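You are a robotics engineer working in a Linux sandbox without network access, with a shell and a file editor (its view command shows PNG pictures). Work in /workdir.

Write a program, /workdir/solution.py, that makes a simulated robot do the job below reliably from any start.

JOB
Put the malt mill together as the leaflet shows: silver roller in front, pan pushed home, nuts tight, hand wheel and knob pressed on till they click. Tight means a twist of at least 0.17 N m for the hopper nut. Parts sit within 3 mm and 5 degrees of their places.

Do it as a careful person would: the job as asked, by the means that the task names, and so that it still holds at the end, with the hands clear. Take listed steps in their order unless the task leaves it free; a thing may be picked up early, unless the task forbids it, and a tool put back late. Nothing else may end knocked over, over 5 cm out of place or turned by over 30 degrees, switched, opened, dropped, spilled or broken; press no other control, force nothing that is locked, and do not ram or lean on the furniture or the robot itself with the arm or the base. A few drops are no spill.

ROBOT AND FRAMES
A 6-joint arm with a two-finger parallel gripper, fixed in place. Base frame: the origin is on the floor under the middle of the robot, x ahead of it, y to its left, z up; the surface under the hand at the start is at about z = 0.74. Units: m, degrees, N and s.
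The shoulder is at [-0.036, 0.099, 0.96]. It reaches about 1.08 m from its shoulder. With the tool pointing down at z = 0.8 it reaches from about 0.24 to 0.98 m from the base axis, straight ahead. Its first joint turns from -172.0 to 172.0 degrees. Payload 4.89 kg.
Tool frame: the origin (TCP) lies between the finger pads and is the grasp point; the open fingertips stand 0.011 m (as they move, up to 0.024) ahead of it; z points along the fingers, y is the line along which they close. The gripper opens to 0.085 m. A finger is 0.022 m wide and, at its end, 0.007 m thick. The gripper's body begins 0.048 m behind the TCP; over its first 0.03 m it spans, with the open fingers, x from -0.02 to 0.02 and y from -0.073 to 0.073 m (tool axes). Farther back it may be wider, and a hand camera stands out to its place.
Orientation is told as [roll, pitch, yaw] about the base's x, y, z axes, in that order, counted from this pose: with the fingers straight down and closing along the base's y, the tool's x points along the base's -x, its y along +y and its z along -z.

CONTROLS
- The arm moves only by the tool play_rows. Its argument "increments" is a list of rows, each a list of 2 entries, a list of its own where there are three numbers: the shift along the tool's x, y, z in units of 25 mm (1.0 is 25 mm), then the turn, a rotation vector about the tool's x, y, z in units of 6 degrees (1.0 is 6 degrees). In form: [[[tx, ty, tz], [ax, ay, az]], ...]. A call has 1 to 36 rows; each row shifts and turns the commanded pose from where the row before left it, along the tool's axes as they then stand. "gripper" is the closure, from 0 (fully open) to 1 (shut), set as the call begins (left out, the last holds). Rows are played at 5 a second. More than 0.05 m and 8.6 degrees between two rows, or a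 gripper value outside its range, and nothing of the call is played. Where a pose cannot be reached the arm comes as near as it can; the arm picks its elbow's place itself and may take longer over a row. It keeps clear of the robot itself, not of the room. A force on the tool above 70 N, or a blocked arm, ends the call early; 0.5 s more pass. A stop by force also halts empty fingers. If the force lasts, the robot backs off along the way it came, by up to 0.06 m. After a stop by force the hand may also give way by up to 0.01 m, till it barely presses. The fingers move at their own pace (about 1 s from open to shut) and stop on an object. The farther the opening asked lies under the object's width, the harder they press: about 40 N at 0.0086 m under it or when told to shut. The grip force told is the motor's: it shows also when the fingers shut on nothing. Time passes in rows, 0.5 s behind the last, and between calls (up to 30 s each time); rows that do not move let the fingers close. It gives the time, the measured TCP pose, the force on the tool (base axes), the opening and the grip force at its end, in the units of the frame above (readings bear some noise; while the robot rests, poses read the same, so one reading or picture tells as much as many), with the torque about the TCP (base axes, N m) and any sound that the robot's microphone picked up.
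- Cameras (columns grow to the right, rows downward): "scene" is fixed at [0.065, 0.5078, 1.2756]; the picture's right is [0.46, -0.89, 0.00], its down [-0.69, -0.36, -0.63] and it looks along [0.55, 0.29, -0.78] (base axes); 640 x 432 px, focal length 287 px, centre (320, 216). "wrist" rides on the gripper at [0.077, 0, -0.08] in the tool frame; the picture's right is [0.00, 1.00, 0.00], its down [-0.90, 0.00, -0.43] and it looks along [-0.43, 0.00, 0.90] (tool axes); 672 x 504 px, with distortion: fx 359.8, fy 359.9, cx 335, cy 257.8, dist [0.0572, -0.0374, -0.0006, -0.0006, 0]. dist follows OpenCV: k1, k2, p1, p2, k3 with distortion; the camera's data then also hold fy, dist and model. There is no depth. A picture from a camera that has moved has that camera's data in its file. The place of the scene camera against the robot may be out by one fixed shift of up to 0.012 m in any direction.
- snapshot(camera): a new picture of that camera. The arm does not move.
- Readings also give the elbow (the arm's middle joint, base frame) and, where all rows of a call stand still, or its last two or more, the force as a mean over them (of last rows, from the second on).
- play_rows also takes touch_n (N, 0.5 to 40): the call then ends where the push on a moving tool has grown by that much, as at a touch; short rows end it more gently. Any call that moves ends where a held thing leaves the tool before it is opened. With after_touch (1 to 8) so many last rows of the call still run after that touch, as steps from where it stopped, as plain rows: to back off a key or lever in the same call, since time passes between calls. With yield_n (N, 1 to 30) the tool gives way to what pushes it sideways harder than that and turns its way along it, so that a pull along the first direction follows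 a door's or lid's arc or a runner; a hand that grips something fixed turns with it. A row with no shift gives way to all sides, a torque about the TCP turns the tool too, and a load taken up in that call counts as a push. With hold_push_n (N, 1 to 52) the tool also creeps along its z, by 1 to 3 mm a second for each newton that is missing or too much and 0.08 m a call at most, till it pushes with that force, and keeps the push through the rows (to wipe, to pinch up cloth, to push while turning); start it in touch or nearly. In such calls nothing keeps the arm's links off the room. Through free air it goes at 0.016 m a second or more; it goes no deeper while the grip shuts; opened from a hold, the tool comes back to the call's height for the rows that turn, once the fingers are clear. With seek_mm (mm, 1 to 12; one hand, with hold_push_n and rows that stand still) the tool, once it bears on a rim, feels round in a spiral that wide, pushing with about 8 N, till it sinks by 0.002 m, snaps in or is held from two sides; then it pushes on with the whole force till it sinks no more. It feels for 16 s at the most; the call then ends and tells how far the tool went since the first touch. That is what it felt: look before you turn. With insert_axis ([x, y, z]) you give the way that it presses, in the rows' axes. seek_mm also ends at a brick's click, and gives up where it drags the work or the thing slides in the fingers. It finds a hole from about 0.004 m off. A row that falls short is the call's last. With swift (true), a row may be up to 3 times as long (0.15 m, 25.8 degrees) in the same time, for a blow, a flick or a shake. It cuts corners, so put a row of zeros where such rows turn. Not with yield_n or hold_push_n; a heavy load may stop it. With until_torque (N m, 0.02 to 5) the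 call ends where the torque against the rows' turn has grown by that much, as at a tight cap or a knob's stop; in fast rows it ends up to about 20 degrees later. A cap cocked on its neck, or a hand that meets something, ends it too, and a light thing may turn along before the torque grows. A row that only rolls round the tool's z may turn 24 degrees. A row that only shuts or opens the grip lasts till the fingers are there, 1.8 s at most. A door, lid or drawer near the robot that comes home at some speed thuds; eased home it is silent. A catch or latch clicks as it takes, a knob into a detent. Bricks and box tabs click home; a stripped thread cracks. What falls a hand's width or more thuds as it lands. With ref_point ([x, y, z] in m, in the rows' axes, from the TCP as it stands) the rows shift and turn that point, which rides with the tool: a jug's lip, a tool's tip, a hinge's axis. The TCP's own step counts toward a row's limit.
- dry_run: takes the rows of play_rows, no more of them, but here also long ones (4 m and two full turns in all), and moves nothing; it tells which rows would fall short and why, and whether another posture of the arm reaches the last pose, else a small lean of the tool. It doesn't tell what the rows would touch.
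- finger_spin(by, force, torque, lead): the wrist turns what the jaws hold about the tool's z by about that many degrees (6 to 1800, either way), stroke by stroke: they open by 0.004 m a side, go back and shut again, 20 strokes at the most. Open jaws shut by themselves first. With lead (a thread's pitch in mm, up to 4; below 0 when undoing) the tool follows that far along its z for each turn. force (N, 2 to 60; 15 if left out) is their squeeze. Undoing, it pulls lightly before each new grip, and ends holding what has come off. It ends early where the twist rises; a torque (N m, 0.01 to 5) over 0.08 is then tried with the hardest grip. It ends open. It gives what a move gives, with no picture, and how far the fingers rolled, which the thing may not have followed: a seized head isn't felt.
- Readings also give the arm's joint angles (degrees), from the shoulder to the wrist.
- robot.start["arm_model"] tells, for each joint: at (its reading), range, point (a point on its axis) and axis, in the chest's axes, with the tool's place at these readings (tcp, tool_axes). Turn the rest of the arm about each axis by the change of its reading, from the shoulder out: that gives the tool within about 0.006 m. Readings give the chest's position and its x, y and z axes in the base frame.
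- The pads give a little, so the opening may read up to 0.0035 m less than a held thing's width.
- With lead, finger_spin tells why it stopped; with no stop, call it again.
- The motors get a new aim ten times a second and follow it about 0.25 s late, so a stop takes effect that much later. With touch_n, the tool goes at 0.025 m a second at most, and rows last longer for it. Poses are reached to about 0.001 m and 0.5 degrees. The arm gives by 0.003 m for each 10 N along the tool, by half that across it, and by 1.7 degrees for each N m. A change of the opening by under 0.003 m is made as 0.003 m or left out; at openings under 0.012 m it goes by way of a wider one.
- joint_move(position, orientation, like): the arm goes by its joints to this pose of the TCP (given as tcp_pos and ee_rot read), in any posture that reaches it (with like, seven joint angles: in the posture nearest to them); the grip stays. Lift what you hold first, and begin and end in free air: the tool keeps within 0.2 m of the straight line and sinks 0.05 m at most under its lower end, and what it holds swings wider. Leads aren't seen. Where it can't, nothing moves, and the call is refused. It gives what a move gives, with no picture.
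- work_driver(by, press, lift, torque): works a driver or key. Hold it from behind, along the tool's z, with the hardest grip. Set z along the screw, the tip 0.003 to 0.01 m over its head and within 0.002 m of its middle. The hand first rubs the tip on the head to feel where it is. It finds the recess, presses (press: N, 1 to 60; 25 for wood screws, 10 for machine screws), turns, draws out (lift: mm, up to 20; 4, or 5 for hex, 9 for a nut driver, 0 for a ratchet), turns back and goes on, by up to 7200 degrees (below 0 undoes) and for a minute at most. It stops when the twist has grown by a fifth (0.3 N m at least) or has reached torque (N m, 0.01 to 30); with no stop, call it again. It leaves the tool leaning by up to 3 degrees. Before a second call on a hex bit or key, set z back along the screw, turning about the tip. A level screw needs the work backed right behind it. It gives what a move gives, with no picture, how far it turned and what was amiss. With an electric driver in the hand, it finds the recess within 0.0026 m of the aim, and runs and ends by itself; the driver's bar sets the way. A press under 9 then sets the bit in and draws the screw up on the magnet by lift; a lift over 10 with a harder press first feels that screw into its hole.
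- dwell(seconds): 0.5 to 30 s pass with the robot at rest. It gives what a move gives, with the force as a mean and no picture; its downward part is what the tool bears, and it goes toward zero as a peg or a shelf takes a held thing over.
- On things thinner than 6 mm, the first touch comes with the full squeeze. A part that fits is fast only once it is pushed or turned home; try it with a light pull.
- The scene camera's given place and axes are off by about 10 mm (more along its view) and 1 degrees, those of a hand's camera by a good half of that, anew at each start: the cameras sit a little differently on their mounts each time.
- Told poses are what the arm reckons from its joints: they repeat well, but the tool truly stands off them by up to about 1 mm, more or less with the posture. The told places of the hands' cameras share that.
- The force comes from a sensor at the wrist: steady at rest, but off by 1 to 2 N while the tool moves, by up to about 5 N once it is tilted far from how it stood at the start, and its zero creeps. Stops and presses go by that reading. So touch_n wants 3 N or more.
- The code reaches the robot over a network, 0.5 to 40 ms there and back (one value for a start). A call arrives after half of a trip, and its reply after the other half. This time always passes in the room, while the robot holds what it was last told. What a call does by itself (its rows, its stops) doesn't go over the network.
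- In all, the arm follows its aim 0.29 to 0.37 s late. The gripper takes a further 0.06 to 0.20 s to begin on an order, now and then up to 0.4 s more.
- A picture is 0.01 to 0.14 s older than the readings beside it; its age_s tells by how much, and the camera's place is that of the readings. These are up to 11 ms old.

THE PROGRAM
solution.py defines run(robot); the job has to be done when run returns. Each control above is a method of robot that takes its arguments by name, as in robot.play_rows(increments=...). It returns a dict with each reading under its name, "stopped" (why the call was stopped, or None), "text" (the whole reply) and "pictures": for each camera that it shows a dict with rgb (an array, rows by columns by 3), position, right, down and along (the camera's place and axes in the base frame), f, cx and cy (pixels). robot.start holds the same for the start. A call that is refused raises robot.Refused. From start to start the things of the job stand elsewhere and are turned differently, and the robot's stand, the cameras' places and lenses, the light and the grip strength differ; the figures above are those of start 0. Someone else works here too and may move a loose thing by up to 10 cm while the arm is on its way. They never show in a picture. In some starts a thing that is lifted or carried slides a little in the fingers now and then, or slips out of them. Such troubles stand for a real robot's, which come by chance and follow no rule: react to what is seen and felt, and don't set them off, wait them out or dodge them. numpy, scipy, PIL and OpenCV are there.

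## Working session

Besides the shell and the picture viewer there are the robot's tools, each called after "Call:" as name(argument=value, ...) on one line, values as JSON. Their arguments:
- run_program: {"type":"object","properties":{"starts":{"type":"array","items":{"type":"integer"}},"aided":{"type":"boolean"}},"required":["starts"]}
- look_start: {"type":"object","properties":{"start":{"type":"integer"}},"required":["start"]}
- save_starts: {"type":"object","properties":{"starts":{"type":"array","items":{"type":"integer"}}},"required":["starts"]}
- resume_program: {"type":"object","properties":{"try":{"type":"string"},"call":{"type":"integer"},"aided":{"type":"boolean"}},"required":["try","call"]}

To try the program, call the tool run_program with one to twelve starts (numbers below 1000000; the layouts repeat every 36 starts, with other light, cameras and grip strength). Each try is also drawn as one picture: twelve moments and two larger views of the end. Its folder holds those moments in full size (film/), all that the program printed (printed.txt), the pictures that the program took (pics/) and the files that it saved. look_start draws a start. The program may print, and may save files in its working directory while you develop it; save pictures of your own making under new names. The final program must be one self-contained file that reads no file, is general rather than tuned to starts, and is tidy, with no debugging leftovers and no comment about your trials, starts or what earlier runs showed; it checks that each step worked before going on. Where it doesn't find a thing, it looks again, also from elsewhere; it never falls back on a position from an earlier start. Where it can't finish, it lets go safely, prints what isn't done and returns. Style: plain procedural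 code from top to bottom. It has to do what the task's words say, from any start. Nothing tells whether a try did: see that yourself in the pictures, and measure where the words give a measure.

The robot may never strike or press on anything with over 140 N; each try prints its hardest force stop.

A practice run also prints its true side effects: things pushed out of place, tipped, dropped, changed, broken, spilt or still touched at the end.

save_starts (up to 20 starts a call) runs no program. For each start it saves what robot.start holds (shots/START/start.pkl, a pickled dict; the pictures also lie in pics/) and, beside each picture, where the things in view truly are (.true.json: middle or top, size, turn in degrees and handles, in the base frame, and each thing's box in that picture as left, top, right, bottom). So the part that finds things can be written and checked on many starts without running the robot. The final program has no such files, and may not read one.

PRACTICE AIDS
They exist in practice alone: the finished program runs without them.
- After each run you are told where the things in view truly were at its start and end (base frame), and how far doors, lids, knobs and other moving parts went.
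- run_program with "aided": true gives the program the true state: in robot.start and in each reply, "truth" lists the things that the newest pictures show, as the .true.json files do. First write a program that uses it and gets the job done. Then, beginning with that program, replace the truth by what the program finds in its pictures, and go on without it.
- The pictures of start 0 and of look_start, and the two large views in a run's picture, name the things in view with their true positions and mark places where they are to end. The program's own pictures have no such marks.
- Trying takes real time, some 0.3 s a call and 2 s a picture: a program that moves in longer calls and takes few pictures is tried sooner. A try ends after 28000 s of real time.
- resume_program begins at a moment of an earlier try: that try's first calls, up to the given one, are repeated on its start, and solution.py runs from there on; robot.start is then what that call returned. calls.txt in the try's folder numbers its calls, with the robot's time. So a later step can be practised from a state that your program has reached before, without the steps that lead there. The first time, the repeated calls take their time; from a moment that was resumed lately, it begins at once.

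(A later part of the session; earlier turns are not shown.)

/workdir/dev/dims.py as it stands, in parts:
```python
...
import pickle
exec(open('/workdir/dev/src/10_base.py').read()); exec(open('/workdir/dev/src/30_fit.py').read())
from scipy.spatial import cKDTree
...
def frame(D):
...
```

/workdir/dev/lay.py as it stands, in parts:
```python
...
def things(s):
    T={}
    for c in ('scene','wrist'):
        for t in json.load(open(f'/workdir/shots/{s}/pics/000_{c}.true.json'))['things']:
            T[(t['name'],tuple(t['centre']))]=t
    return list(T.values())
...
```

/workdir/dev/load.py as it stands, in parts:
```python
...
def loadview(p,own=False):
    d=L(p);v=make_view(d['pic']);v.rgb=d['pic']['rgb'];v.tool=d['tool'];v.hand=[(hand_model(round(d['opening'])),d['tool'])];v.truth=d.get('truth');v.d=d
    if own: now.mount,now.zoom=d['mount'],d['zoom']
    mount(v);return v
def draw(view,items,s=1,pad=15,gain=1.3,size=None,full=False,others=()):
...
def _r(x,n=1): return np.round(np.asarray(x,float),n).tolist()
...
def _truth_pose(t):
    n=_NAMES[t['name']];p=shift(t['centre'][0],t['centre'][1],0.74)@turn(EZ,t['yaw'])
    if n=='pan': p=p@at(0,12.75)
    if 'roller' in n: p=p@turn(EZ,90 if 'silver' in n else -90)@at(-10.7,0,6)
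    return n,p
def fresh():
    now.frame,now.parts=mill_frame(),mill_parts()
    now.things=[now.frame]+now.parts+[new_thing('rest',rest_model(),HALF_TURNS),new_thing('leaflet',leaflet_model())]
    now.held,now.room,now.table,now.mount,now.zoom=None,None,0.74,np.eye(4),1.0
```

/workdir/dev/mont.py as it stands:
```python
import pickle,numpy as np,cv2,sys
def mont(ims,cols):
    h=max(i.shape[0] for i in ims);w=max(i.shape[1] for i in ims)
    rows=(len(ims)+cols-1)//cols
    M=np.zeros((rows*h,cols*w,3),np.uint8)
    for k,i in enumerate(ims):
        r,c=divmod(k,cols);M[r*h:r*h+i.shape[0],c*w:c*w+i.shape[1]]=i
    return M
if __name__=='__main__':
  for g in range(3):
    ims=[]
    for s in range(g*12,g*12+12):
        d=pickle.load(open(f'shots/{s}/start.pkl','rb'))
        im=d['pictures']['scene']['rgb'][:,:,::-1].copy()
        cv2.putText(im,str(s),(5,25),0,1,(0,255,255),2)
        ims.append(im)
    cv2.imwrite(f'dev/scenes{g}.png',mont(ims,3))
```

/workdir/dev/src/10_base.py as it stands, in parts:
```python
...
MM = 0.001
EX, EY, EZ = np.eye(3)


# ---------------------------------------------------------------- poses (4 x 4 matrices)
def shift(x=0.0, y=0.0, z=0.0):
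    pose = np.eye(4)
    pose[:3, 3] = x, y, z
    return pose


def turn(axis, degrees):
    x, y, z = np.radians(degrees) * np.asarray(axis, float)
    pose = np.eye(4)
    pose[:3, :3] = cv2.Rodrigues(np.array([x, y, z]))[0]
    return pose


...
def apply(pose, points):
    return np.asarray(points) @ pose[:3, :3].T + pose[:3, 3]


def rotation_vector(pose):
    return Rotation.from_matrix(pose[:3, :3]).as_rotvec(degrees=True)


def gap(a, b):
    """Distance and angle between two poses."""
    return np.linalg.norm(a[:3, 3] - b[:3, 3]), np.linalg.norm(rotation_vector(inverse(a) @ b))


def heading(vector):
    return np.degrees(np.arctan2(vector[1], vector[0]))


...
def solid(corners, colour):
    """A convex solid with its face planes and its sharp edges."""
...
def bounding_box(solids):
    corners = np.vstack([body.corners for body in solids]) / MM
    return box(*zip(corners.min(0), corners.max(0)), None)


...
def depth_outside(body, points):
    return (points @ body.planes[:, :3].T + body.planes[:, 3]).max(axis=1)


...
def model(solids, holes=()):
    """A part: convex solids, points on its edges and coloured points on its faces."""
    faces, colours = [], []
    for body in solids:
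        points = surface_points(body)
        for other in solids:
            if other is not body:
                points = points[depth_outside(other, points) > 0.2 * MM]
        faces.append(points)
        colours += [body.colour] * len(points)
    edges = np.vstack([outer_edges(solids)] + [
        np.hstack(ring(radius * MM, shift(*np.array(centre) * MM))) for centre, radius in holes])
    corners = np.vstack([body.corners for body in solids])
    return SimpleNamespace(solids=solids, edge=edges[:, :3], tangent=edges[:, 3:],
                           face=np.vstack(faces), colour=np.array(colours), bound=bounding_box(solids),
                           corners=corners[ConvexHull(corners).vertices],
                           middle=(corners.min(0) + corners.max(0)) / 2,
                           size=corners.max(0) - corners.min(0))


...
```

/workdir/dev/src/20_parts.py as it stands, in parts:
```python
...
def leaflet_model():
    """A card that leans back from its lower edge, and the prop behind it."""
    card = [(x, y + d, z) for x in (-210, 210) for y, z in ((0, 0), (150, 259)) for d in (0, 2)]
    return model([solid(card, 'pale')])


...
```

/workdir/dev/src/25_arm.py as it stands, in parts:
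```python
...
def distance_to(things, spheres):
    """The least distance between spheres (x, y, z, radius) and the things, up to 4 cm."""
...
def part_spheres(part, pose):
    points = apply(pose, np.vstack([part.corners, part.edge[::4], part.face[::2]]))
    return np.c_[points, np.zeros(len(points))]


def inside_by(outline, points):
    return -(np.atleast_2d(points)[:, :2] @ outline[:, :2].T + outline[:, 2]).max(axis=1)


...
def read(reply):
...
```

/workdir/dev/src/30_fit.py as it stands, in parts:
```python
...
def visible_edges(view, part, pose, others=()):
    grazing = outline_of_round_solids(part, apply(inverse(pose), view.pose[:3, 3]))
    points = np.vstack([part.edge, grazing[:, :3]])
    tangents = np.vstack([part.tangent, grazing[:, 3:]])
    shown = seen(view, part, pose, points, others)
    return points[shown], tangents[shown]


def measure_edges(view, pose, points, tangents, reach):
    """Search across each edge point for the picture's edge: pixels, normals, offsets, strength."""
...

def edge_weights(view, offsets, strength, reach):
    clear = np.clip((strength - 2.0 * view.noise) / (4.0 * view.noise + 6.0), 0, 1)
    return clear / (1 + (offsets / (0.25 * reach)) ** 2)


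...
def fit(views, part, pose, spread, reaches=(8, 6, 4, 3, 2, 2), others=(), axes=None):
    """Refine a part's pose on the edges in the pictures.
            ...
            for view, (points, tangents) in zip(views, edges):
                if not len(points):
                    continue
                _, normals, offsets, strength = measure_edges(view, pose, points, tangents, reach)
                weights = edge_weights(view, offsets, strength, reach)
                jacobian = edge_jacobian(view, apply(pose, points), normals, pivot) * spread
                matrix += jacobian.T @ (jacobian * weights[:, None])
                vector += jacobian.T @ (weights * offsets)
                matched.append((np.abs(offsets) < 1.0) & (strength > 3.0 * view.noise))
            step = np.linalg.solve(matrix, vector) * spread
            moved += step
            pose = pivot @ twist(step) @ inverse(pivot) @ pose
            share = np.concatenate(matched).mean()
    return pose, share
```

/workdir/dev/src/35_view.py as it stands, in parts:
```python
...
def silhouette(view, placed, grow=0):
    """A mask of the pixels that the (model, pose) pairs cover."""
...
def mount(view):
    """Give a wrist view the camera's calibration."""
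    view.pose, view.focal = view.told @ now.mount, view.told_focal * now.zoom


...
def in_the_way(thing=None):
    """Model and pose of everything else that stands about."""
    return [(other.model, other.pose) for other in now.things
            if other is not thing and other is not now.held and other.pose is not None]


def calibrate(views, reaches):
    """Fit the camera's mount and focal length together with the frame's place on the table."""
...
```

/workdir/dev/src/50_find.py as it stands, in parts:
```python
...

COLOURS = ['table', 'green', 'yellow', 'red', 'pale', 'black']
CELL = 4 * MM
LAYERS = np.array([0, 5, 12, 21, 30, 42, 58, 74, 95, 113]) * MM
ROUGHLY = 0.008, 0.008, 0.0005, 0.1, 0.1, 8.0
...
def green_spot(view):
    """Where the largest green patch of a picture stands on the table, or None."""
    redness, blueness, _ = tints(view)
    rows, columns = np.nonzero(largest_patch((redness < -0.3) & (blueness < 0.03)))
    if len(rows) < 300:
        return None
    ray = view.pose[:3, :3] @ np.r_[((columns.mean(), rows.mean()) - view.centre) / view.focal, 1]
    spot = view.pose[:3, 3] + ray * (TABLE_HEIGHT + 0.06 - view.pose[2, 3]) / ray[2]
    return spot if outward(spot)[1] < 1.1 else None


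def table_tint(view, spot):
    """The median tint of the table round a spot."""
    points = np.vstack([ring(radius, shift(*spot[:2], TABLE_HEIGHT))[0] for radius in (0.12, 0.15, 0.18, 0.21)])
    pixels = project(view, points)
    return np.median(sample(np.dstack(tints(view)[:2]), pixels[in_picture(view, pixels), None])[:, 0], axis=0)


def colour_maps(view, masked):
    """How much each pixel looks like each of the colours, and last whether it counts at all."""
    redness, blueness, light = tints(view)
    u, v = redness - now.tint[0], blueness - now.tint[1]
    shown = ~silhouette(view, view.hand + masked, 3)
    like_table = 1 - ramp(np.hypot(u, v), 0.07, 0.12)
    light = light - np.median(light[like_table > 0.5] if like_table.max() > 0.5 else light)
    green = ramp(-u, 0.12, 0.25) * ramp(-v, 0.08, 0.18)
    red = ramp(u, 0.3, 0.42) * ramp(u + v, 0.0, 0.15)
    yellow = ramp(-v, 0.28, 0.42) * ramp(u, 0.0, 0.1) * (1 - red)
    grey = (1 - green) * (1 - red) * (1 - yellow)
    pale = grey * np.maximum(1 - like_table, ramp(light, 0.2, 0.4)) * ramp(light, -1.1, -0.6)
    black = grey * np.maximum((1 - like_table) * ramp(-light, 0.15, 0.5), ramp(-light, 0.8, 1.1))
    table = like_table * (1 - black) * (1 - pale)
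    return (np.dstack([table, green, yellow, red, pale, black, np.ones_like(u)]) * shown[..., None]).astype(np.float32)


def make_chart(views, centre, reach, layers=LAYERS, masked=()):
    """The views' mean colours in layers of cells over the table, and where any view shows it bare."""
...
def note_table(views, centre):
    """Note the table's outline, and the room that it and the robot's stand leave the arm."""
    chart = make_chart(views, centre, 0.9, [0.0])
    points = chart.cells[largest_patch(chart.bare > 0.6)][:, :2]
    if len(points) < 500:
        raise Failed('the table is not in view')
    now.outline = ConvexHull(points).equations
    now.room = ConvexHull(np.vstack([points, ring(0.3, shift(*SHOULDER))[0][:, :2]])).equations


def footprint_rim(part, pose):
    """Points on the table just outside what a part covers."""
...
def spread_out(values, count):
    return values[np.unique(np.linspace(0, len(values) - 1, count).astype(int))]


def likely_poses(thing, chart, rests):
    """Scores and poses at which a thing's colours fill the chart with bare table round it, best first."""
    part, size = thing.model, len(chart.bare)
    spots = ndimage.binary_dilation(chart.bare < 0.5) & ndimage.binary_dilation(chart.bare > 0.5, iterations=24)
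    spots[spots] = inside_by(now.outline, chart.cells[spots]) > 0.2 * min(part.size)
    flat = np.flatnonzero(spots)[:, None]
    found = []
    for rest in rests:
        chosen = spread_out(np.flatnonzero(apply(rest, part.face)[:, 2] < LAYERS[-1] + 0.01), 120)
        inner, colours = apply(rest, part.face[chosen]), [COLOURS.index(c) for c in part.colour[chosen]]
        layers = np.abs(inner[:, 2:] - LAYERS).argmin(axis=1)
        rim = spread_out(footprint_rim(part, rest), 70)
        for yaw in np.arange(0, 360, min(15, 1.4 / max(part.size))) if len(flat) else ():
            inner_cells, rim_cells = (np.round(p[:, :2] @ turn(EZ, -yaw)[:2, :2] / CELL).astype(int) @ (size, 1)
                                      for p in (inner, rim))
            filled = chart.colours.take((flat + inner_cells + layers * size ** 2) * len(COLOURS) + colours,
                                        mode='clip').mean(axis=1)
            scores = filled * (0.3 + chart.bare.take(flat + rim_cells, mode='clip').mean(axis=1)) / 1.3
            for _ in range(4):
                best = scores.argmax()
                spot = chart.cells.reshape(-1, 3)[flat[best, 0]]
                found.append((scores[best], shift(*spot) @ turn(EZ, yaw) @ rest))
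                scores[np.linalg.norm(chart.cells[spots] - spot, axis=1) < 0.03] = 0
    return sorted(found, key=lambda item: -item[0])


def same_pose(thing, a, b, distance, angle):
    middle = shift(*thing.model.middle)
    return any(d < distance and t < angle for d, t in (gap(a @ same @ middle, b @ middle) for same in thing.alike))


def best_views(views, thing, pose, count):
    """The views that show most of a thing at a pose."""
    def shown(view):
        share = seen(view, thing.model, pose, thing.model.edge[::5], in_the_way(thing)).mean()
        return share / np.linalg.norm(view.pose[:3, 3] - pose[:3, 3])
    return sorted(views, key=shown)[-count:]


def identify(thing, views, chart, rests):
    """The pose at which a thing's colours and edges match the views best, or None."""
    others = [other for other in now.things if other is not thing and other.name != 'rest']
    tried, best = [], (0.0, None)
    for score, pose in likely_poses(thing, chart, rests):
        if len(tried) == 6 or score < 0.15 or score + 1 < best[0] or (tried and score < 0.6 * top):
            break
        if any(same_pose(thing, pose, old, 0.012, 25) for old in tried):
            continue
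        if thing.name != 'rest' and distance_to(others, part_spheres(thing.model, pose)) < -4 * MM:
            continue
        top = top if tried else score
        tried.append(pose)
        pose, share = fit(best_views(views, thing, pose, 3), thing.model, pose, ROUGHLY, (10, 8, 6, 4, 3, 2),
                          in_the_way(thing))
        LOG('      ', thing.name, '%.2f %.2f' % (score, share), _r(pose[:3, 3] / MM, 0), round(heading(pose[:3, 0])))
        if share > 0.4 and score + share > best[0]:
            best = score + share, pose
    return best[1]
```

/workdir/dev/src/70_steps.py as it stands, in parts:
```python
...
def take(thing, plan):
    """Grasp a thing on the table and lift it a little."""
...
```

```bash
cd /workdir && cat > dev/t6.py <<'E'
exec(open('/workdir/dev/load.py').read())
from lay import things
import re
VERB='-v' in sys.argv
ORDER=['leaflet','hopper','pan','hand wheel','guard','lid','black roller','silver roller','rest','keeper','knob','nut']
for run in [a for a in sys.argv[1:] if a[0]!='-']:
  for folder in sorted(glob.glob('/workdir/runs/%s*'%run)):
    s=int(re.search(r'start(\d+)',folder).group(1));fresh()
    files=sorted(glob.glob(folder+'/v0*.pkl'))[:15 if '008' in run else 10]
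    ns=8 if '008' in run else 4
    views=[loadview(f) for f in files]
    truth=[_truth_pose(t) for t in things(s%36) if t['name'] in _NAMES]
    spot=[p for n,p in truth if n=='frame'][0][:3,3]+[.02,.02,0]
    t0=time.time()
    now.tint=table_tint(views[1],spot)
    note_table(views[:ns],spot)
    now.frame.pose=identify(now.frame,views[:ns],make_chart(views[:ns],spot,0.24),[np.eye(4)])
    calibrate(views[:ns],(14,12,10,8,6,4,3));calibrate(views,(8,6,4,3,2,2))
    t1=time.time()
    note_table(views,spot)
    chart=make_chart(views,spot,0.76,masked=in_the_way())
    t2=time.time()
    if '-c' in sys.argv:
        c=chart.colours[2]; im=np.einsum('ijc,cd->ijd',c,np.array([(160,90,60),(0,200,0),(0,255,255),(0,0,255),(255,255,255),(255,0,255)],float))
        cv2.imwrite('/workdir/dev/v.png',cv2.resize(np.hstack([np.clip(im,0,255),np.dstack([chart.bare*255]*3)]).astype(np.uint8),None,fx=2,fy=2))
    for n in ORDER:
        for t in now.things:
            if t.name==n: t.pose=identify(t,views,chart,[at(z=6) if 'roller' in n else np.eye(4)])
    out=[]
    for t in now.things:
        if t.pose is None: out.append(t.name+' MISSING');continue
        if t.name=='leaflet': out.append('leaflet %s %d'%(_r(t.pose[:2,3],2),heading(t.pose[:3,0])));continue
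        d,a=min(gap(t.pose@m,p) for n,p in truth if n==t.name for m in t.alike)[0],min(gap(t.pose@m,p)[1] for n,p in truth if n==t.name and gap(t.pose,p)[0]<.03 for m in t.alike) if any(n==t.name and gap(t.pose,p)[0]<.03 for n,p in truth) else 999
        if d>.003 or a>(8 if t.name in('nut','knob') else 3): out.append('%s %.1f %.0f'%(t.name,d/MM,a))
    print(folder[14:],'tint',_r(now.tint,2),'t %.1f %.1f %.1f'%(t1-t0,t2-t1,time.time()-t2),out)
E
python3 dev/t6.py 008_start1 -v -c
```

```text
       frame 0.85 0.42 [516.0, 566.0, 743.0] 134
       frame 0.78 0.49 [512.0, 564.0, 745.0] -46
       frame 0.71 0.22 [511.0, 556.0, 739.0] -31
       frame 0.70 0.23 [508.0, 551.0, 742.0] 151
       frame 0.67 0.19 [522.0, 571.0, 738.0] 160
       frame 0.66 0.26 [490.0, 541.0, 743.0] -42
       leaflet 0.78 0.23 [773.0, 737.0, 740.0] 98
       leaflet 0.76 0.35 [770.0, 753.0, 740.0] 94
       leaflet 0.76 0.26 [798.0, 751.0, 740.0] 109
       leaflet 0.75 0.25 [784.0, 734.0, 740.0] 102
       leaflet 0.75 0.25 [787.0, 751.0, 740.0] 105
       leaflet 0.74 0.28 [786.0, 768.0, 740.0] 101
       hopper 0.57 0.23 [273.0, 649.0, 740.0] 111
       hopper 0.57 0.21 [697.0, 681.0, 741.0] 132
       hopper 0.57 0.29 [714.0, 668.0, 740.0] -52
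       hopper 0.56 0.24 [266.0, 657.0, 736.0] 138
       hopper 0.56 0.27 [708.0, 693.0, 740.0] -83
       hopper 0.56 0.26 [681.0, 694.0, 740.0] -46
       pan 0.81 0.79 [265.0, 666.0, 740.0] -42
       pan 0.75 0.69 [265.0, 666.0, 740.0] 138
       pan 0.67 0.29 [262.0, 673.0, 740.0] -70
       pan 0.63 0.26 [702.0, 680.0, 741.0] -138
       pan 0.62 0.27 [705.0, 715.0, 741.0] -51
       pan 0.61 0.28 [252.0, 675.0, 740.0] 165
       hand wheel 0.83 0.58 [546.0, 281.0, 742.0] -168
       hand wheel 0.82 0.59 [546.0, 281.0, 742.0] -124
       hand wheel 0.82 0.54 [547.0, 281.0, 742.0] 158
       hand wheel 0.82 0.58 [547.0, 281.0, 741.0] 42
       hand wheel 0.82 0.59 [547.0, 281.0, 742.0] -23
       hand wheel 0.82 0.60 [547.0, 281.0, 742.0] -47
       guard 0.54 0.81 [150.0, 716.0, 740.0] -82
       guard 0.46 0.41 [149.0, 712.0, 740.0] 78
       guard 0.44 0.40 [147.0, 726.0, 740.0] -63
       guard 0.40 0.32 [140.0, 698.0, 740.0] -150
       guard 0.39 0.20 [126.0, 692.0, 740.0] 3
       lid 0.77 0.61 [101.0, 887.0, 740.0] 138
       lid 0.63 0.39 [102.0, 884.0, 740.0] -37
       lid 0.60 0.45 [101.0, 885.0, 740.0] 133
       lid 0.52 0.26 [101.0, 887.0, 740.0] 8
       lid 0.51 0.27 [127.0, 917.0, 740.0] 138
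       lid 0.50 0.23 [75.0, 859.0, 740.0] 138
       black roller 0.53 0.58 [677.0, 417.0, 746.0] 123
       black roller 0.53 0.17 [95.0, 854.0, 746.0] -153
       black roller 0.52 0.09 [108.0, 871.0, 746.0] -164
       black roller 0.50 0.16 [120.0, 873.0, 746.0] 62
       black roller 0.49 0.16 [97.0, 860.0, 746.0] 22
       black roller 0.48 0.51 [677.0, 417.0, 746.0] -56
       silver roller 0.68 0.27 [672.0, 684.0, 745.0] -62
       silver roller 0.66 0.24 [674.0, 702.0, 746.0] 56
       silver roller 0.65 0.25 [673.0, 683.0, 746.0] 112
       silver roller 0.65 0.27 [694.0, 655.0, 746.0] -62
       silver roller 0.65 0.37 [597.0, 361.0, 746.0] -45
       silver roller 0.65 0.36 [752.0, 583.0, 746.0] -52
       rest 0.78 0.74 [643.0, 394.0, 736.0] -56
       rest 0.67 0.26 [273.0, 678.0, 740.0] -33
       rest 0.66 0.23 [257.0, 666.0, 740.0] 140
       rest 0.65 0.17 [263.0, 672.0, 740.0] -63
       rest 0.64 0.25 [638.0, 393.0, 740.0] -34
       rest 0.63 0.38 [714.0, 720.0, 740.0] -44
       keeper 0.81 0.86 [643.0, 209.0, 740.0] 123
       keeper 0.71 0.28 [382.0, 488.0, 743.0] -26
       keeper 0.70 0.35 [373.0, 473.0, 741.0] 154
       keeper 0.81 0.00 [643.0, 209.0, 740.0] 123
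       keeper 0.71 0.28 [382.0, 488.0, 743.0] -26
       keeper 0.70 0.35 [373.0, 473.0, 741.0] 154
       keeper 0.59 0.20 [386.0, 482.0, 740.0] -176
       keeper 0.58 0.17 [371.0, 481.0, 740.0] -2
       keeper 0.57 0.24 [384.0, 477.0, 740.0] -56
       knob 0.81 0.83 [315.0, 787.0, 740.0] 92
       knob 0.72 0.26 [372.0, 471.0, 741.0] -150
       knob 0.71 0.29 [661.0, 218.0, 740.0] -129
       knob 0.71 0.29 [382.0, 491.0, 741.0] 90
       knob 0.68 0.40 [638.0, 203.0, 740.0] -151
       nut 0.70 0.53 [441.0, 442.0, 741.0] -44
       nut 0.68 0.43 [392.0, 617.0, 741.0] 90
       nut 0.57 0.21 [94.0, 839.0, 740.0] -135
       nut 0.51 0.27 [110.0, 870.0, 740.0] 45
       nut 0.70 0.59 [441.0, 441.0, 740.0] -45
       nut 0.68 0.43 [392.0, 617.0, 741.0] 90
       nut 0.57 0.21 [94.0, 839.0, 740.0] -135
       nut 0.51 0.27 [110.0, 870.0, 740.0] 45Traceback (most recent call last):
  File "/workdir/dev/t6.py", line 33, in <module>
    d,a=min(gap(t.pose@m,p) for n,p in truth if n==t.name for m in t.alike)[0],min(gap(t.pose@m,p)[1] for n,p in truth if n==t.name and gap(t.pose,p)[0]<.03 for m in t.alike) if any(n==t.name and gap(t.pose,p)[0]<.03 for n,p in truth) else 999
        ~~~^^^^^^^^^^^^^^^^^^^^^^^^^^^^^^^^^^^^^^^^^^^^^^^^^^^^^^^^^^^^^^^^
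ValueError: min() iterable argument is empty
```

View /workdir/dev/v.png

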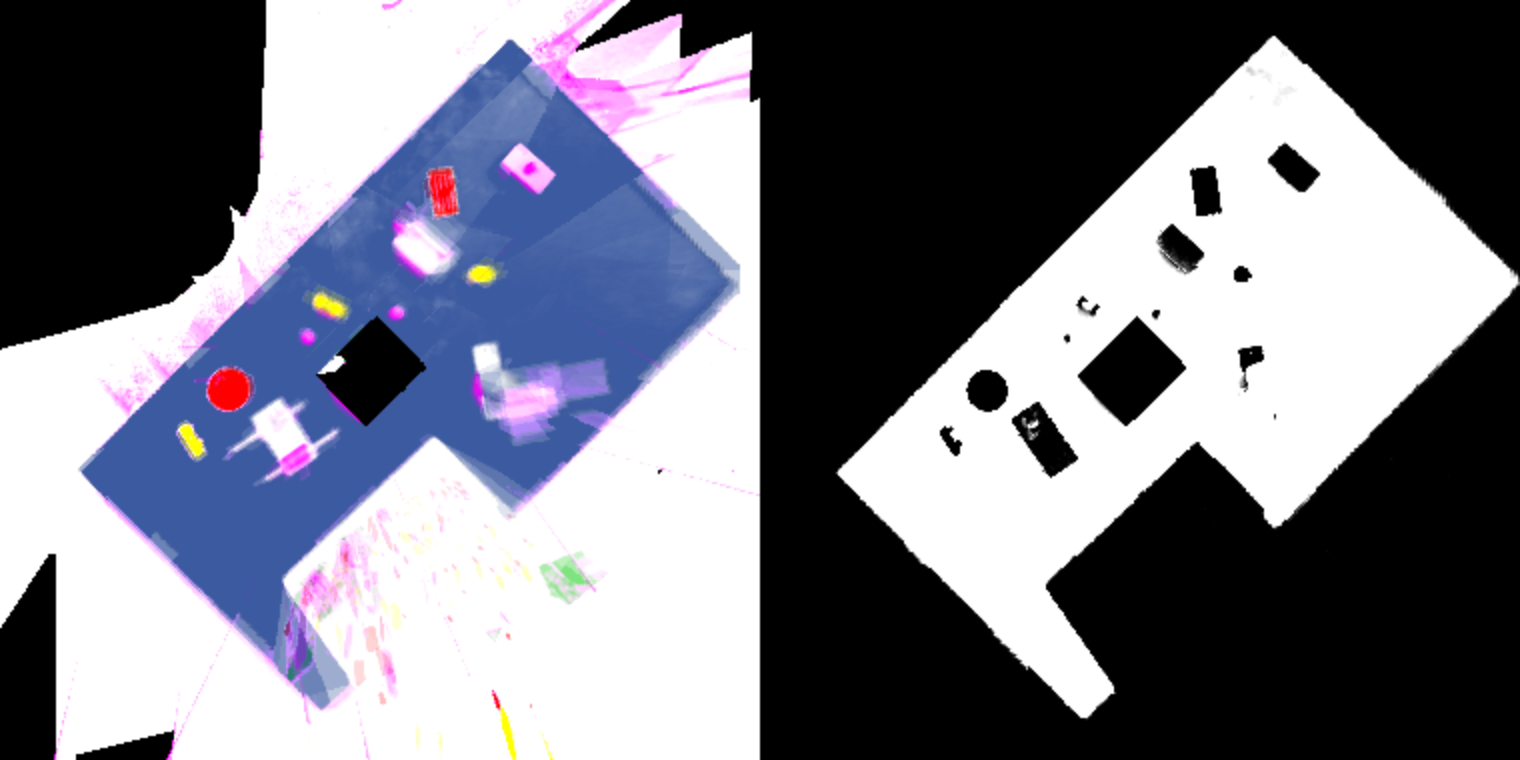

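```bash
cd /workdir && python3 - <<'E'
import re
p='dev/src/10_base.py';s=open(p).read()
s=s.replace("""    faces, colours = [], []
""","""    faces, colours, weights = [], [], []
""").replace("""        colours += [body.colour] * len(points)
""","""        colours += [COLOURS.index(body.colour)] * len(points)
        weights += [max(len(points), 1) ** -0.5] * len(points)
""").replace("""    return SimpleNamespace(solids=solids, edge=edges[:, :3], tangent=edges[:, 3:],
                           face=np.vstack(faces), colour=np.array(colours), bound=bounding_box(solids),
""","""    return SimpleNamespace(solids=solids, edge=edges[:, :3], tangent=edges[:, 3:], bound=bounding_box(solids),
                           face=np.vstack(faces), colour=np.array(colours), weight=np.array(weights),
""").replace("EX, EY, EZ = np.eye(3)\n","EX, EY, EZ = np.eye(3)\nCOLOURS = ['table', 'green', 'yellow', 'red', 'pale', 'black', 'mixed']\n")
open(p,'w').write(s)
p='dev/src/20_parts.py';s=open(p).read()
s=s.replace("solid(card, 'pale')","solid(card, 'mixed')").replace('its lower edge, and the prop behind it.','its lower edge.')
open(p,'w').write(s)
p='dev/src/50_find.py';s=open(p).read()
s=s.replace("COLOURS = ['table', 'green', 'yellow', 'red', 'pale', 'black']\n","")
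s=s.replace("""    return (np.dstack([table, green, yellow, red, pale, black, np.ones_like(u)]) * shown[..., None]).astype(np.float32)
""","""    maps = np.dstack([table, green, yellow, red, pale, black, 1 - table, np.ones_like(u)])
    return (maps * shown[..., None]).astype(np.float32)
""")
a=s.index("def likely_poses");b=s.index("def same_pose")
s=s[:a]+'''def likely_poses(thing, chart, rests):
    """Scores and poses at which a thing's colours fill the chart with bare table round it, best first."""
    part, size = thing.model, len(chart.bare)
    spots = ndimage.binary_dilation(chart.colours[1:4, :, :, -1].max(axis=0) > 0.6)
    spots[spots] = inside_by(now.outline, chart.cells[spots]) > 0.2 * min(part.size)
    spots &= ndimage.binary_dilation(chart.bare > 0.5, iterations=24)
    flat, places, found = np.flatnonzero(spots)[:, None], chart.cells[spots], []
    for rest in rests if spots.any() else ():
        chosen = spread_out(np.flatnonzero(apply(rest, part.face)[:, 2] < LAYERS[-1]), 130)
        inner, rim = apply(rest, part.face[chosen]), spread_out(footprint_rim(part, rest), 70)
        layers = np.abs(inner[:, 2:] - LAYERS).argmin(axis=1)
        for yaw in np.arange(0, 360, min(15, 1.2 / max(part.size))):
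            inner_cells, rim_cells = (np.round(p[:, :2] @ turn(EZ, -yaw)[:2, :2] / CELL).astype(int) @ (size, 1)
                                      for p in (inner, rim))
            index = (flat + inner_cells + layers * size ** 2) * len(COLOURS) + part.colour[chosen]
            filled = np.average(chart.colours.take(index, mode='clip'), axis=1, weights=part.weight[chosen])
            scores = filled * chart.bare.take(flat + rim_cells, mode='clip').mean(axis=1) ** 1.5
            for _ in range(4):
                best = scores.argmax()
                found.append((scores[best], shift(*places[best]) @ turn(EZ, yaw) @ rest))
                scores[np.linalg.norm(places - places[best], axis=1) < 0.03] = 0
    return sorted(found, key=lambda item: -item[0])


'''+s[b:]
a=s.index("def identify")
s=s[:a]+'''def identify(thing, views, chart, rests):
    """The pose at which a thing's colours and edges match the views best, or None."""
    others = [other for other in now.things if other is not thing and 'rest' not in (other.name, thing.name)]
    tried, best = [], (0.0, None)
    for score, pose in likely_poses(thing, chart, rests):
        if len(tried) == 7 or score < 0.1 or (best[0] > 1 and score < 0.7 * tried[0][0]):
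            break
        if any(same_pose(thing, pose, old, 0.02, 40) for _, old in tried) or \\
                sum(gap(pose, old)[0] < 0.05 for _, old in tried) > 2 or \\
                distance_to(others, part_spheres(thing.model, pose)) < -3 * MM:
            continue
        tried.append((score, pose))
        pose, share = fit(best_views(views, thing, pose, 3), thing.model, pose, ROUGHLY, (10, 8, 6, 4, 3, 2),
                          in_the_way(thing))
        LOG('      ', thing.name, '%.2f %.2f' % (score, share), _r(pose[:3, 3] / MM, 0), round(heading(pose[:3, 0])))
        if share > 0.3 and score + share > best[0]:
            best = score + share, pose
    return best[1]


def tell_front(views):
    """Give the frame the half turn that fits its back wall to the views."""
    frame = now.frame
    fits = [fit(views, frame.model, frame.pose @ half, ON_TABLE, (3, 2), in_the_way(frame)) for half in HALF_TURNS]
    LOG('      front', fits[0][1], fits[1][1])
    frame.pose = max(fits, key=lambda found: found[1])[0]
'''
open(p,'w').write(s)
p='dev/t6.py';s=open(p).read()
s=s.replace("calibrate(views[:ns],(14,12,10,8,6,4,3));calibrate(views,(8,6,4,3,2,2))","calibrate(views[:ns],(14,12,10,8,6,4,3));tell_front(views[:ns]);calibrate(views,(8,6,4,3));tell_front(views);calibrate(views,(3,2,2))")
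s=s.replace("ORDER=['leaflet','hopper','pan','hand wheel','guard','lid','black roller','silver roller','rest','keeper','knob','nut']","ORDER=['leaflet','pan','hand wheel','guard','lid','rest','black roller','silver roller','hopper','keeper','knob','nut']")
s=s.replace("c=chart.colours[2];","c=chart.colours[2][...,:6];")
a=s.index("        d,a=min(");b=s.index("        if d>")
s=s[:a]+"""        mid=shift(*t.model.middle);c=[gap(t.pose@m@mid,p@mid) for n,p in truth if n==t.name for m in t.alike]
        if not c: continue
        d,a=min(c,key=lambda x:x[0]/MM+x[1])
"""+s[b:]
open(p,'w').write(s)
E
python3 dev/t6.py 008_start1 -v
```

```text
       frame 0.79 0.35 [515.0, 567.0, 742.0] 136
       frame 0.78 0.48 [512.0, 564.0, 744.0] -45
      front 0.7585916442048517 0.7852936495304791
      front 0.6001575733701005 0.5712651413189771
       leaflet 0.77 0.50 [550.0, 1127.0, 740.0] 135
       leaflet 0.76 0.39 [641.0, 1002.0, 741.0] 142
       leaflet 0.75 0.49 [565.0, 1112.0, 740.0] 135
       leaflet 0.75 0.22 [617.0, 1048.0, 741.0] 138
       leaflet 0.74 0.51 [523.0, 1154.0, 740.0] 135
       leaflet 0.74 0.50 [559.0, 1119.0, 740.0] 135
       leaflet 0.67 0.28 [775.0, 727.0, 741.0] 98
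       pan 0.74 0.79 [265.0, 666.0, 740.0] -42
       pan 0.70 0.69 [265.0, 666.0, 740.0] 138
       pan 0.57 0.27 [506.0, 824.0, 740.0] 135
       pan 0.53 0.25 [256.0, 675.0, 740.0] 170
       hand wheel 0.78 0.58 [547.0, 281.0, 742.0] -168
       hand wheel 0.75 0.58 [547.0, 281.0, 742.0] 42
       hand wheel 0.74 0.56 [546.0, 281.0, 742.0] 123
       guard 0.42 0.81 [150.0, 716.0, 740.0] -82
       guard 0.35 0.41 [116.0, 711.0, 740.0] 98
       guard 0.34 0.24 [130.0, 694.0, 740.0] -165
       guard 0.33 0.42 [186.0, 721.0, 740.0] -82
       lid 0.80 0.61 [101.0, 887.0, 740.0] -42
       rest 0.78 0.68 [643.0, 394.0, 736.0] -56
       rest 0.66 0.27 [262.0, 662.0, 740.0] 143
       rest 0.63 0.18 [272.0, 687.0, 740.0] -42
       rest 0.59 0.22 [513.0, 840.0, 740.0] -52
       rest 0.58 0.28 [289.0, 676.0, 740.0] 120
       rest 0.58 0.39 [527.0, 820.0, 741.0] 99
       black roller 0.62 0.35 [711.0, 928.0, 746.0] -45
       black roller 0.62 0.34 [737.0, 903.0, 747.0] 133
       black roller 0.61 0.36 [722.0, 920.0, 746.0] 133
       black roller 0.61 0.36 [687.0, 959.0, 746.0] 135
       black roller 0.60 0.48 [594.0, 1052.0, 746.0] 136
       black roller 0.59 0.40 [401.0, 1242.0, 746.0] 138
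       black roller 0.58 0.44 [402.0, 1247.0, 746.0] -47
       silver roller 0.85 0.40 [401.0, 1242.0, 746.0] 138
       silver roller 0.84 0.42 [378.0, 1275.0, 746.0] -50
       silver roller 0.83 0.44 [399.0, 1249.0, 746.0] -47
       silver roller 0.82 0.47 [421.0, 1225.0, 746.0] -46
       silver roller 0.82 0.44 [429.0, 1216.0, 746.0] 135
       silver roller 0.82 0.45 [450.0, 1195.0, 746.0] 135
       silver roller 0.82 0.48 [474.0, 1172.0, 746.0] 135
       hopper 0.58 0.72 [532.0, 816.0, 739.0] -169
       hopper 0.53 0.27 [517.0, 814.0, 740.0] 167
       hopper 0.53 0.24 [577.0, 857.0, 740.0] -68
       hopper 0.52 0.18 [571.0, 858.0, 740.0] -3
       hopper 0.51 0.07 [377.0, 1251.0, 740.0] -118
       hopper 0.50 0.11 [367.0, 1275.0, 740.0] -150
       hopper 0.50 0.20 [569.0, 881.0, 740.0] -38
       keeper 0.83 0.86 [643.0, 209.0, 740.0] 123
       keeper 0.79 0.58 [377.0, 481.0, 741.0] 154
       keeper 0.79 0.58 [377.0, 481.0, 741.0] 154
       keeper 0.58 0.22 [314.0, 795.0, 740.0] -172
       knob 0.73 0.81 [315.0, 787.0, 740.0] 46
       nut 0.73 0.55 [440.0, 441.0, 742.0] -150
       nut 0.70 0.42 [392.0, 616.0, 741.0] -30
       nut 0.53 0.00 [549.0, 882.0, 740.0] 15
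       nut 0.71 0.43 [441.0, 442.0, 741.0] -60
       nut 0.70 0.42 [392.0, 616.0, 741.0] -30
       nut 0.53 0.00 [549.0, 882.0, 740.0] 15
008_start1 tint [-0.2, 0.18] t 3.1 1.8 15.7 ['black roller 640.2 12', 'silver roller 832.6 169', 'hand wheel 1.8 22', 'leaflet [0.55, 1.13] 135']
```

```bash
cd /workdir && python3 - <<'E'
p='dev/t6.py';s=open(p).read()
s=s.replace("    t1=time.time()\n","""    t1=time.time()
    if '-f' in sys.argv:
        print([_r([fit([v],now.frame.model,now.frame.pose@h,(1e-5,)*6,(2,))[1] for h in HALF_TURNS],2) for v in views],_r(now.mount[:3,3]/MM),_r(rotation_vector(now.mount)),now.zoom,now.table)
        cv2.imwrite('/workdir/dev/v.png',mont([draw(v,[(now.frame.model,now.frame.pose)],size=380) for v in views[1:3]+views[5:7]+views[8:]],4));continue
""")
open(p,'w').write(s)
E
python3 dev/t6.py 008_start1 -f
```

```text
[[0.78, 0.8], [0.83, 0.79], [0.85, 0.79], [0.72, 0.75], [0.0, 0.0], [0.74, 0.73], [0.8, 0.76], [0.62, 0.61], [0.83, 0.77], [0.51, 0.48], [0.43, 0.4], [0.75, 0.7], [0.64, 0.6], [0.27, 0.28], [0.29, 0.27]] [5.5, -1.8, 7.6] [0.2, 0.1, 0.5] 0.9973043988359316 0.7402536395918248
```

View /workdir/dev/v.png

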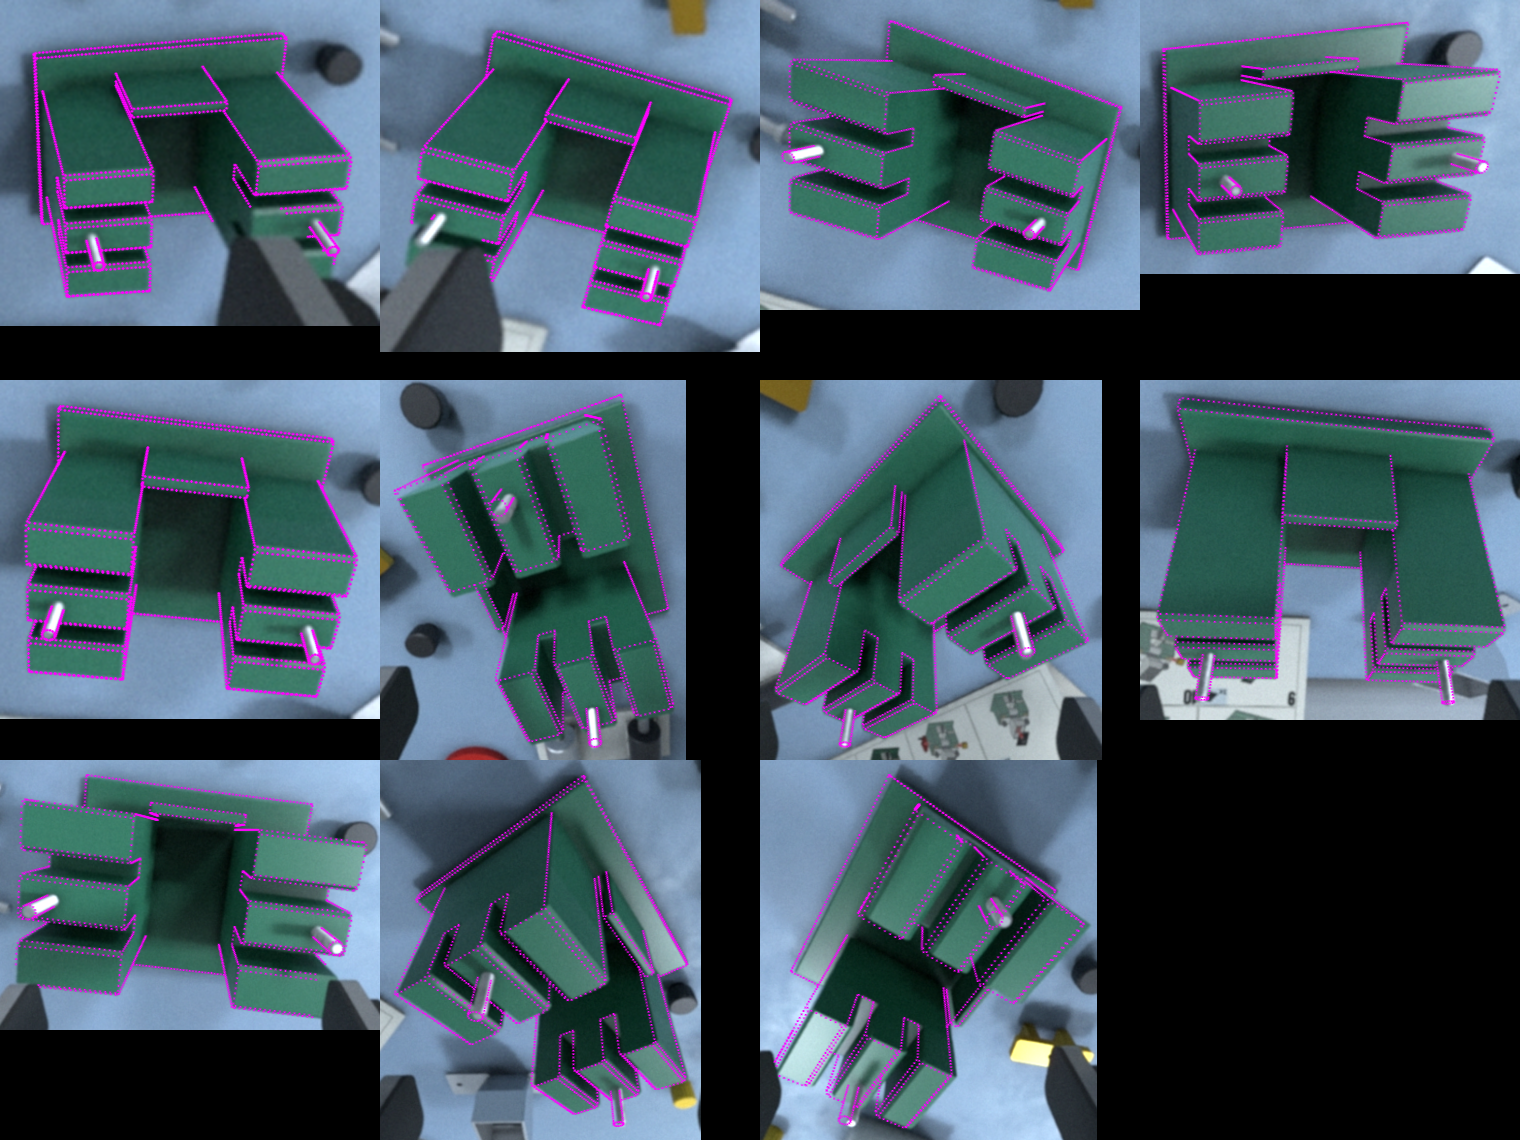

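```bash
cd /workdir && python3 - <<'E'
p='dev/src/30_fit.py';s=open(p).read()
s=s.replace("""def edge_weights(""","""def on_edge(view, offsets, strength):
    return (np.abs(offsets) < 1.0) & (strength > 3.0 * view.noise)


def edge_weights(""").replace("matched.append((np.abs(offsets) < 1.0) & (strength > 3.0 * view.noise))","matched.append(on_edge(view, offsets, strength))")
open(p,'w').write(s)
p='dev/src/50_find.py';s=open(p).read()
a=s.index("def tell_front")
s=s[:a]+'''def odd_share(views, thing, pose):
    """How well the views show those edges of a thing that a half turn would leave in the air."""
    hits = [[False] * 10]
    for view in views:
        points, tangents = visible_edges(view, thing.model, pose, in_the_way(thing))
        odd = np.min([depth_outside(body, points * (-1, -1, 1)) for body in thing.model.solids], axis=0) > MM
        if odd.any():
            hits.append(on_edge(view, *measure_edges(view, pose, points[odd], tangents[odd], 2)[2:]))
    return np.concatenate(hits).mean()


def turned_right(views, thing, pose):
    """The pose turned so that the thing's wall, handle or collar is where the views show it."""
    turns = range(0, 360, 4 if thing.name == 'hand wheel' else 180)
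    if thing.name in ('frame', 'pan', 'black roller', 'silver roller', 'hand wheel'):
        LOG('      odd', thing.name, _r([odd_share(views, thing, pose @ turn(EZ, a)) for a in turns], 2))
        return max((pose @ turn(EZ, angle) for angle in turns), key=lambda p: odd_share(views, thing, p))
    return pose
'''
s=s.replace("""    return best[1]
""","""    if best[1] is None:
        return None
    views = best_views(views, thing, best[1], 4)
    return fit(views, thing.model, turned_right(views, thing, best[1]), ROUGHLY, (4, 3, 2), in_the_way(thing))[0]
""")
s=s.replace("""def colour_maps(view, masked):""","""def on_table(view, pixels, z=0.0):
    \"\"\"Where the lines of sight through pixels come down to a height over the table.\"\"\"
    rays = np.c_[(pixels - view.centre) / view.focal, np.ones(len(pixels))] @ view.pose[:3, :3].T
    return view.pose[:3, 3] + rays * (now.table + z - view.pose[2, 3]) / np.minimum(rays[:, 2:], -0.01)


def colour_maps(view, masked):""")
s=s.replace("""    ray = view.pose[:3, :3] @ np.r_[((columns.mean(), rows.mean()) - view.centre) / view.focal, 1]
    spot = view.pose[:3, 3] + ray * (TABLE_HEIGHT + 0.06 - view.pose[2, 3]) / ray[2]
""","""    spot = on_table(view, np.c_[columns.mean(), rows.mean()], 0.06)[0]
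""")
s=s.replace("""    shown = ~silhouette(view, view.hand + masked, 3)
""","""    shown = ~silhouette(view, view.hand + masked, 3)
    if now.outline is not None:
        coarse = np.mgrid[1.5:shown.shape[1]:4, 1.5:shown.shape[0]:4].T
        inside = inside_by(now.outline, on_table(view, coarse.reshape(-1, 2))).reshape(coarse.shape[:2])
        shown &= cv2.resize(inside, shown.shape[::-1]) > 0
""")
s=s.replace("""    chart = make_chart(views, centre, 0.9, [0.0])
""","""    now.outline = None
    chart = make_chart(views, centre, 0.9, [0.0])
""")
open(p,'w').write(s)
p='dev/t6.py';s=open(p).read()
s=s.replace("tell_front(views[:ns]);calibrate(views,(8,6,4,3));tell_front(views);calibrate(views,(3,2,2))","""now.frame.pose=turned_right(views[:ns],now.frame,now.frame.pose)
    for k in range(ns,len(views)): calibrate(views[:k+1],(10,7,5,3))
    now.frame.pose=turned_right(views,now.frame,now.frame.pose);calibrate(views,(3,2,2))""")
s=s.replace("cv2.imwrite('/workdir/dev/v.png',mont([draw(v,[(now.frame.model,now.frame.pose)],size=380) for v in views[1:3]+views[5:7]+views[8:]],4));continue","")
open(p,'w').write(s)
E
python3 dev/t6.py 008_start1 -v -f | cut -c1-420
```

```text
       frame 0.79 0.35 [515.0, 567.0, 742.0] 136
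       frame 0.78 0.48 [512.0, 564.0, 744.0] -45
      odd frame [0.18, 0.39]
      odd frame [0.75, 0.27]
      odd frame [0.71, 0.28]
[[0.65, 0.66], [0.78, 0.73], [0.8, 0.75], [0.72, 0.74], [0.0, 0.0], [0.66, 0.66], [0.67, 0.64], [0.46, 0.45], [0.77, 0.72], [0.63, 0.6], [0.62, 0.61], [0.61, 0.59], [0.62, 0.61], [0.66, 0.65], [0.66, 0.63]] [4.0, -3.1, 7.3] [0.3, 0.1, 0.5] 0.999415344110294 0.7392082269564713
       leaflet 0.58 0.34 [809.0, 592.0, 739.0] 117
       leaflet 0.57 0.27 [808.0, 570.0, 739.0] 122
       leaflet 0.56 0.28 [818.0, 619.0, 739.0] 111
       leaflet 0.56 0.35 [868.0, 557.0, 739.0] 157
       leaflet 0.54 0.29 [862.0, 547.0, 739.0] 150
       leaflet 0.53 0.31 [887.0, 525.0, 739.0] 151
       leaflet 0.52 0.29 [786.0, 623.0, 739.0] 118
       pan 0.79 0.76 [266.0, 664.0, 740.0] -42
       pan 0.71 0.66 [266.0, 664.0, 740.0] 138
       pan 0.57 0.24 [509.0, 819.0, 739.0] 119
      odd pan [0.82, 0.09]
       hand wheel 0.74 0.82 [546.0, 280.0, 739.0] -146
       hand wheel 0.71 0.70 [546.0, 280.0, 740.0] -110
       hand wheel 0.71 0.68 [546.0, 280.0, 740.0] 119
      odd hand wheel [0.76, 0.23, 0.14, 0.12, 0.13, 0.32, 0.15, 0.18, 0.28, 0.22, 0.27, 0.17, 0.15, 0.17, 0.17, 0.18, 0.17, 0.13, 0.23, 0.17, 0.21, 0.23, 0.18, 0.18, 0.22, 0.23, 0.23, 0.27, 0.23, 0.26, 0.22, 0.23, 0.21, 0.2, 0.22, 0.24, 0.29, 0.2, 0.23, 0.24, 0.25, 0.29, 0.32, 0.34, 0.32, 0.27, 0.25, 0.33, 0.25, 0.24, 0.27, 0.29, 0.2, 0.15, 0.22, 0.21, 0.22, 0.24, 0.21, 0.2, 0.27, 0.27, 0.22, 0.22, 0.16, 0.15, 0.18, 
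       guard 0.44 0.80 [151.0, 715.0, 740.0] -82
       guard 0.36 0.38 [110.0, 709.0, 740.0] 98
       guard 0.36 0.40 [185.0, 719.0, 740.0] -82
       guard 0.35 0.25 [131.0, 692.0, 739.0] -164
       lid 0.82 0.61 [102.0, 885.0, 739.0] -42
       rest 0.77 0.74 [642.0, 392.0, 736.0] -56
       rest 0.65 0.33 [261.0, 656.0, 740.0] 143
       rest 0.63 0.15 [274.0, 689.0, 739.0] -35
       rest 0.60 0.34 [277.0, 682.0, 738.0] 136
       rest 0.60 0.20 [513.0, 840.0, 739.0] -51
       rest 0.58 0.32 [526.0, 823.0, 740.0] 104
       black roller 0.55 0.30 [551.0, 858.0, 745.0] -118
       black roller 0.50 0.23 [560.0, 876.0, 745.0] -70
       black roller 0.48 0.20 [560.0, 884.0, 745.0] -117
       black roller 0.47 0.20 [555.0, 830.0, 746.0] -145
       black roller 0.46 0.19 [560.0, 910.0, 745.0] -71
       black roller 0.43 0.34 [553.0, 790.0, 745.0] -169
       black roller 0.41 0.24 [587.0, 827.0, 745.0] 120
      odd black roller [0.35, 0.08]
       silver roller 0.57 0.24 [539.0, 833.0, 745.0] -153
       silver roller 0.57 0.35 [836.0, 472.0, 746.0] 134
       silver roller 0.57 0.25 [555.0, 891.0, 745.0] -109
       silver roller 0.57 0.24 [552.0, 874.0, 745.0] -61
       silver roller 0.57 0.39 [810.0, 495.0, 742.0] 133
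       silver roller 0.56 0.33 [774.0, 538.0, 743.0] -43
       silver roller 0.56 0.36 [835.0, 475.0, 745.0] -41
      odd silver roller [0.3, 0.36]
       hopper 0.52 0.18 [526.0, 835.0, 739.0] 31
       hopper 0.49 0.23 [574.0, 844.0, 739.0] -77
       hopper 0.49 0.19 [574.0, 853.0, 739.0] -2
       hopper 0.47 0.21 [268.0, 661.0, 738.0] 120
       hopper 0.46 0.18 [261.0, 686.0, 739.0] 70
       hopper 0.45 0.20 [255.0, 672.0, 740.0] 9
       hopper 0.44 0.19 [570.0, 882.0, 739.0] -35
       keeper 0.81 0.88 [378.0, 481.0, 739.0] 154
       keeper 0.81 0.88 [642.0, 207.0, 739.0] 123
       keeper 0.60 0.23 [315.0, 793.0, 739.0] -172
       keeper 0.81 0.88 [642.0, 207.0, 739.0] 123
       keeper 0.60 0.23 [315.0, 793.0, 739.0] -172
       knob 0.76 0.81 [316.0, 785.0, 739.0] -87
       nut 0.74 0.79 [441.0, 440.0, 739.0] 174
       nut 0.71 0.75 [392.0, 616.0, 739.0] 34
       nut 0.71 0.75 [392.0, 616.0, 739.0] 34
       nut 0.51 0.35 [568.0, 894.0, 739.0] -120
008_start1 tint [-0.2, 0.18] t 4.8 2.0 12.6 ['black roller 385.6 67', 'silver roller 240.9 9', 'hopper MISSING', 'leaflet [0.81, 0.59] 117']
```

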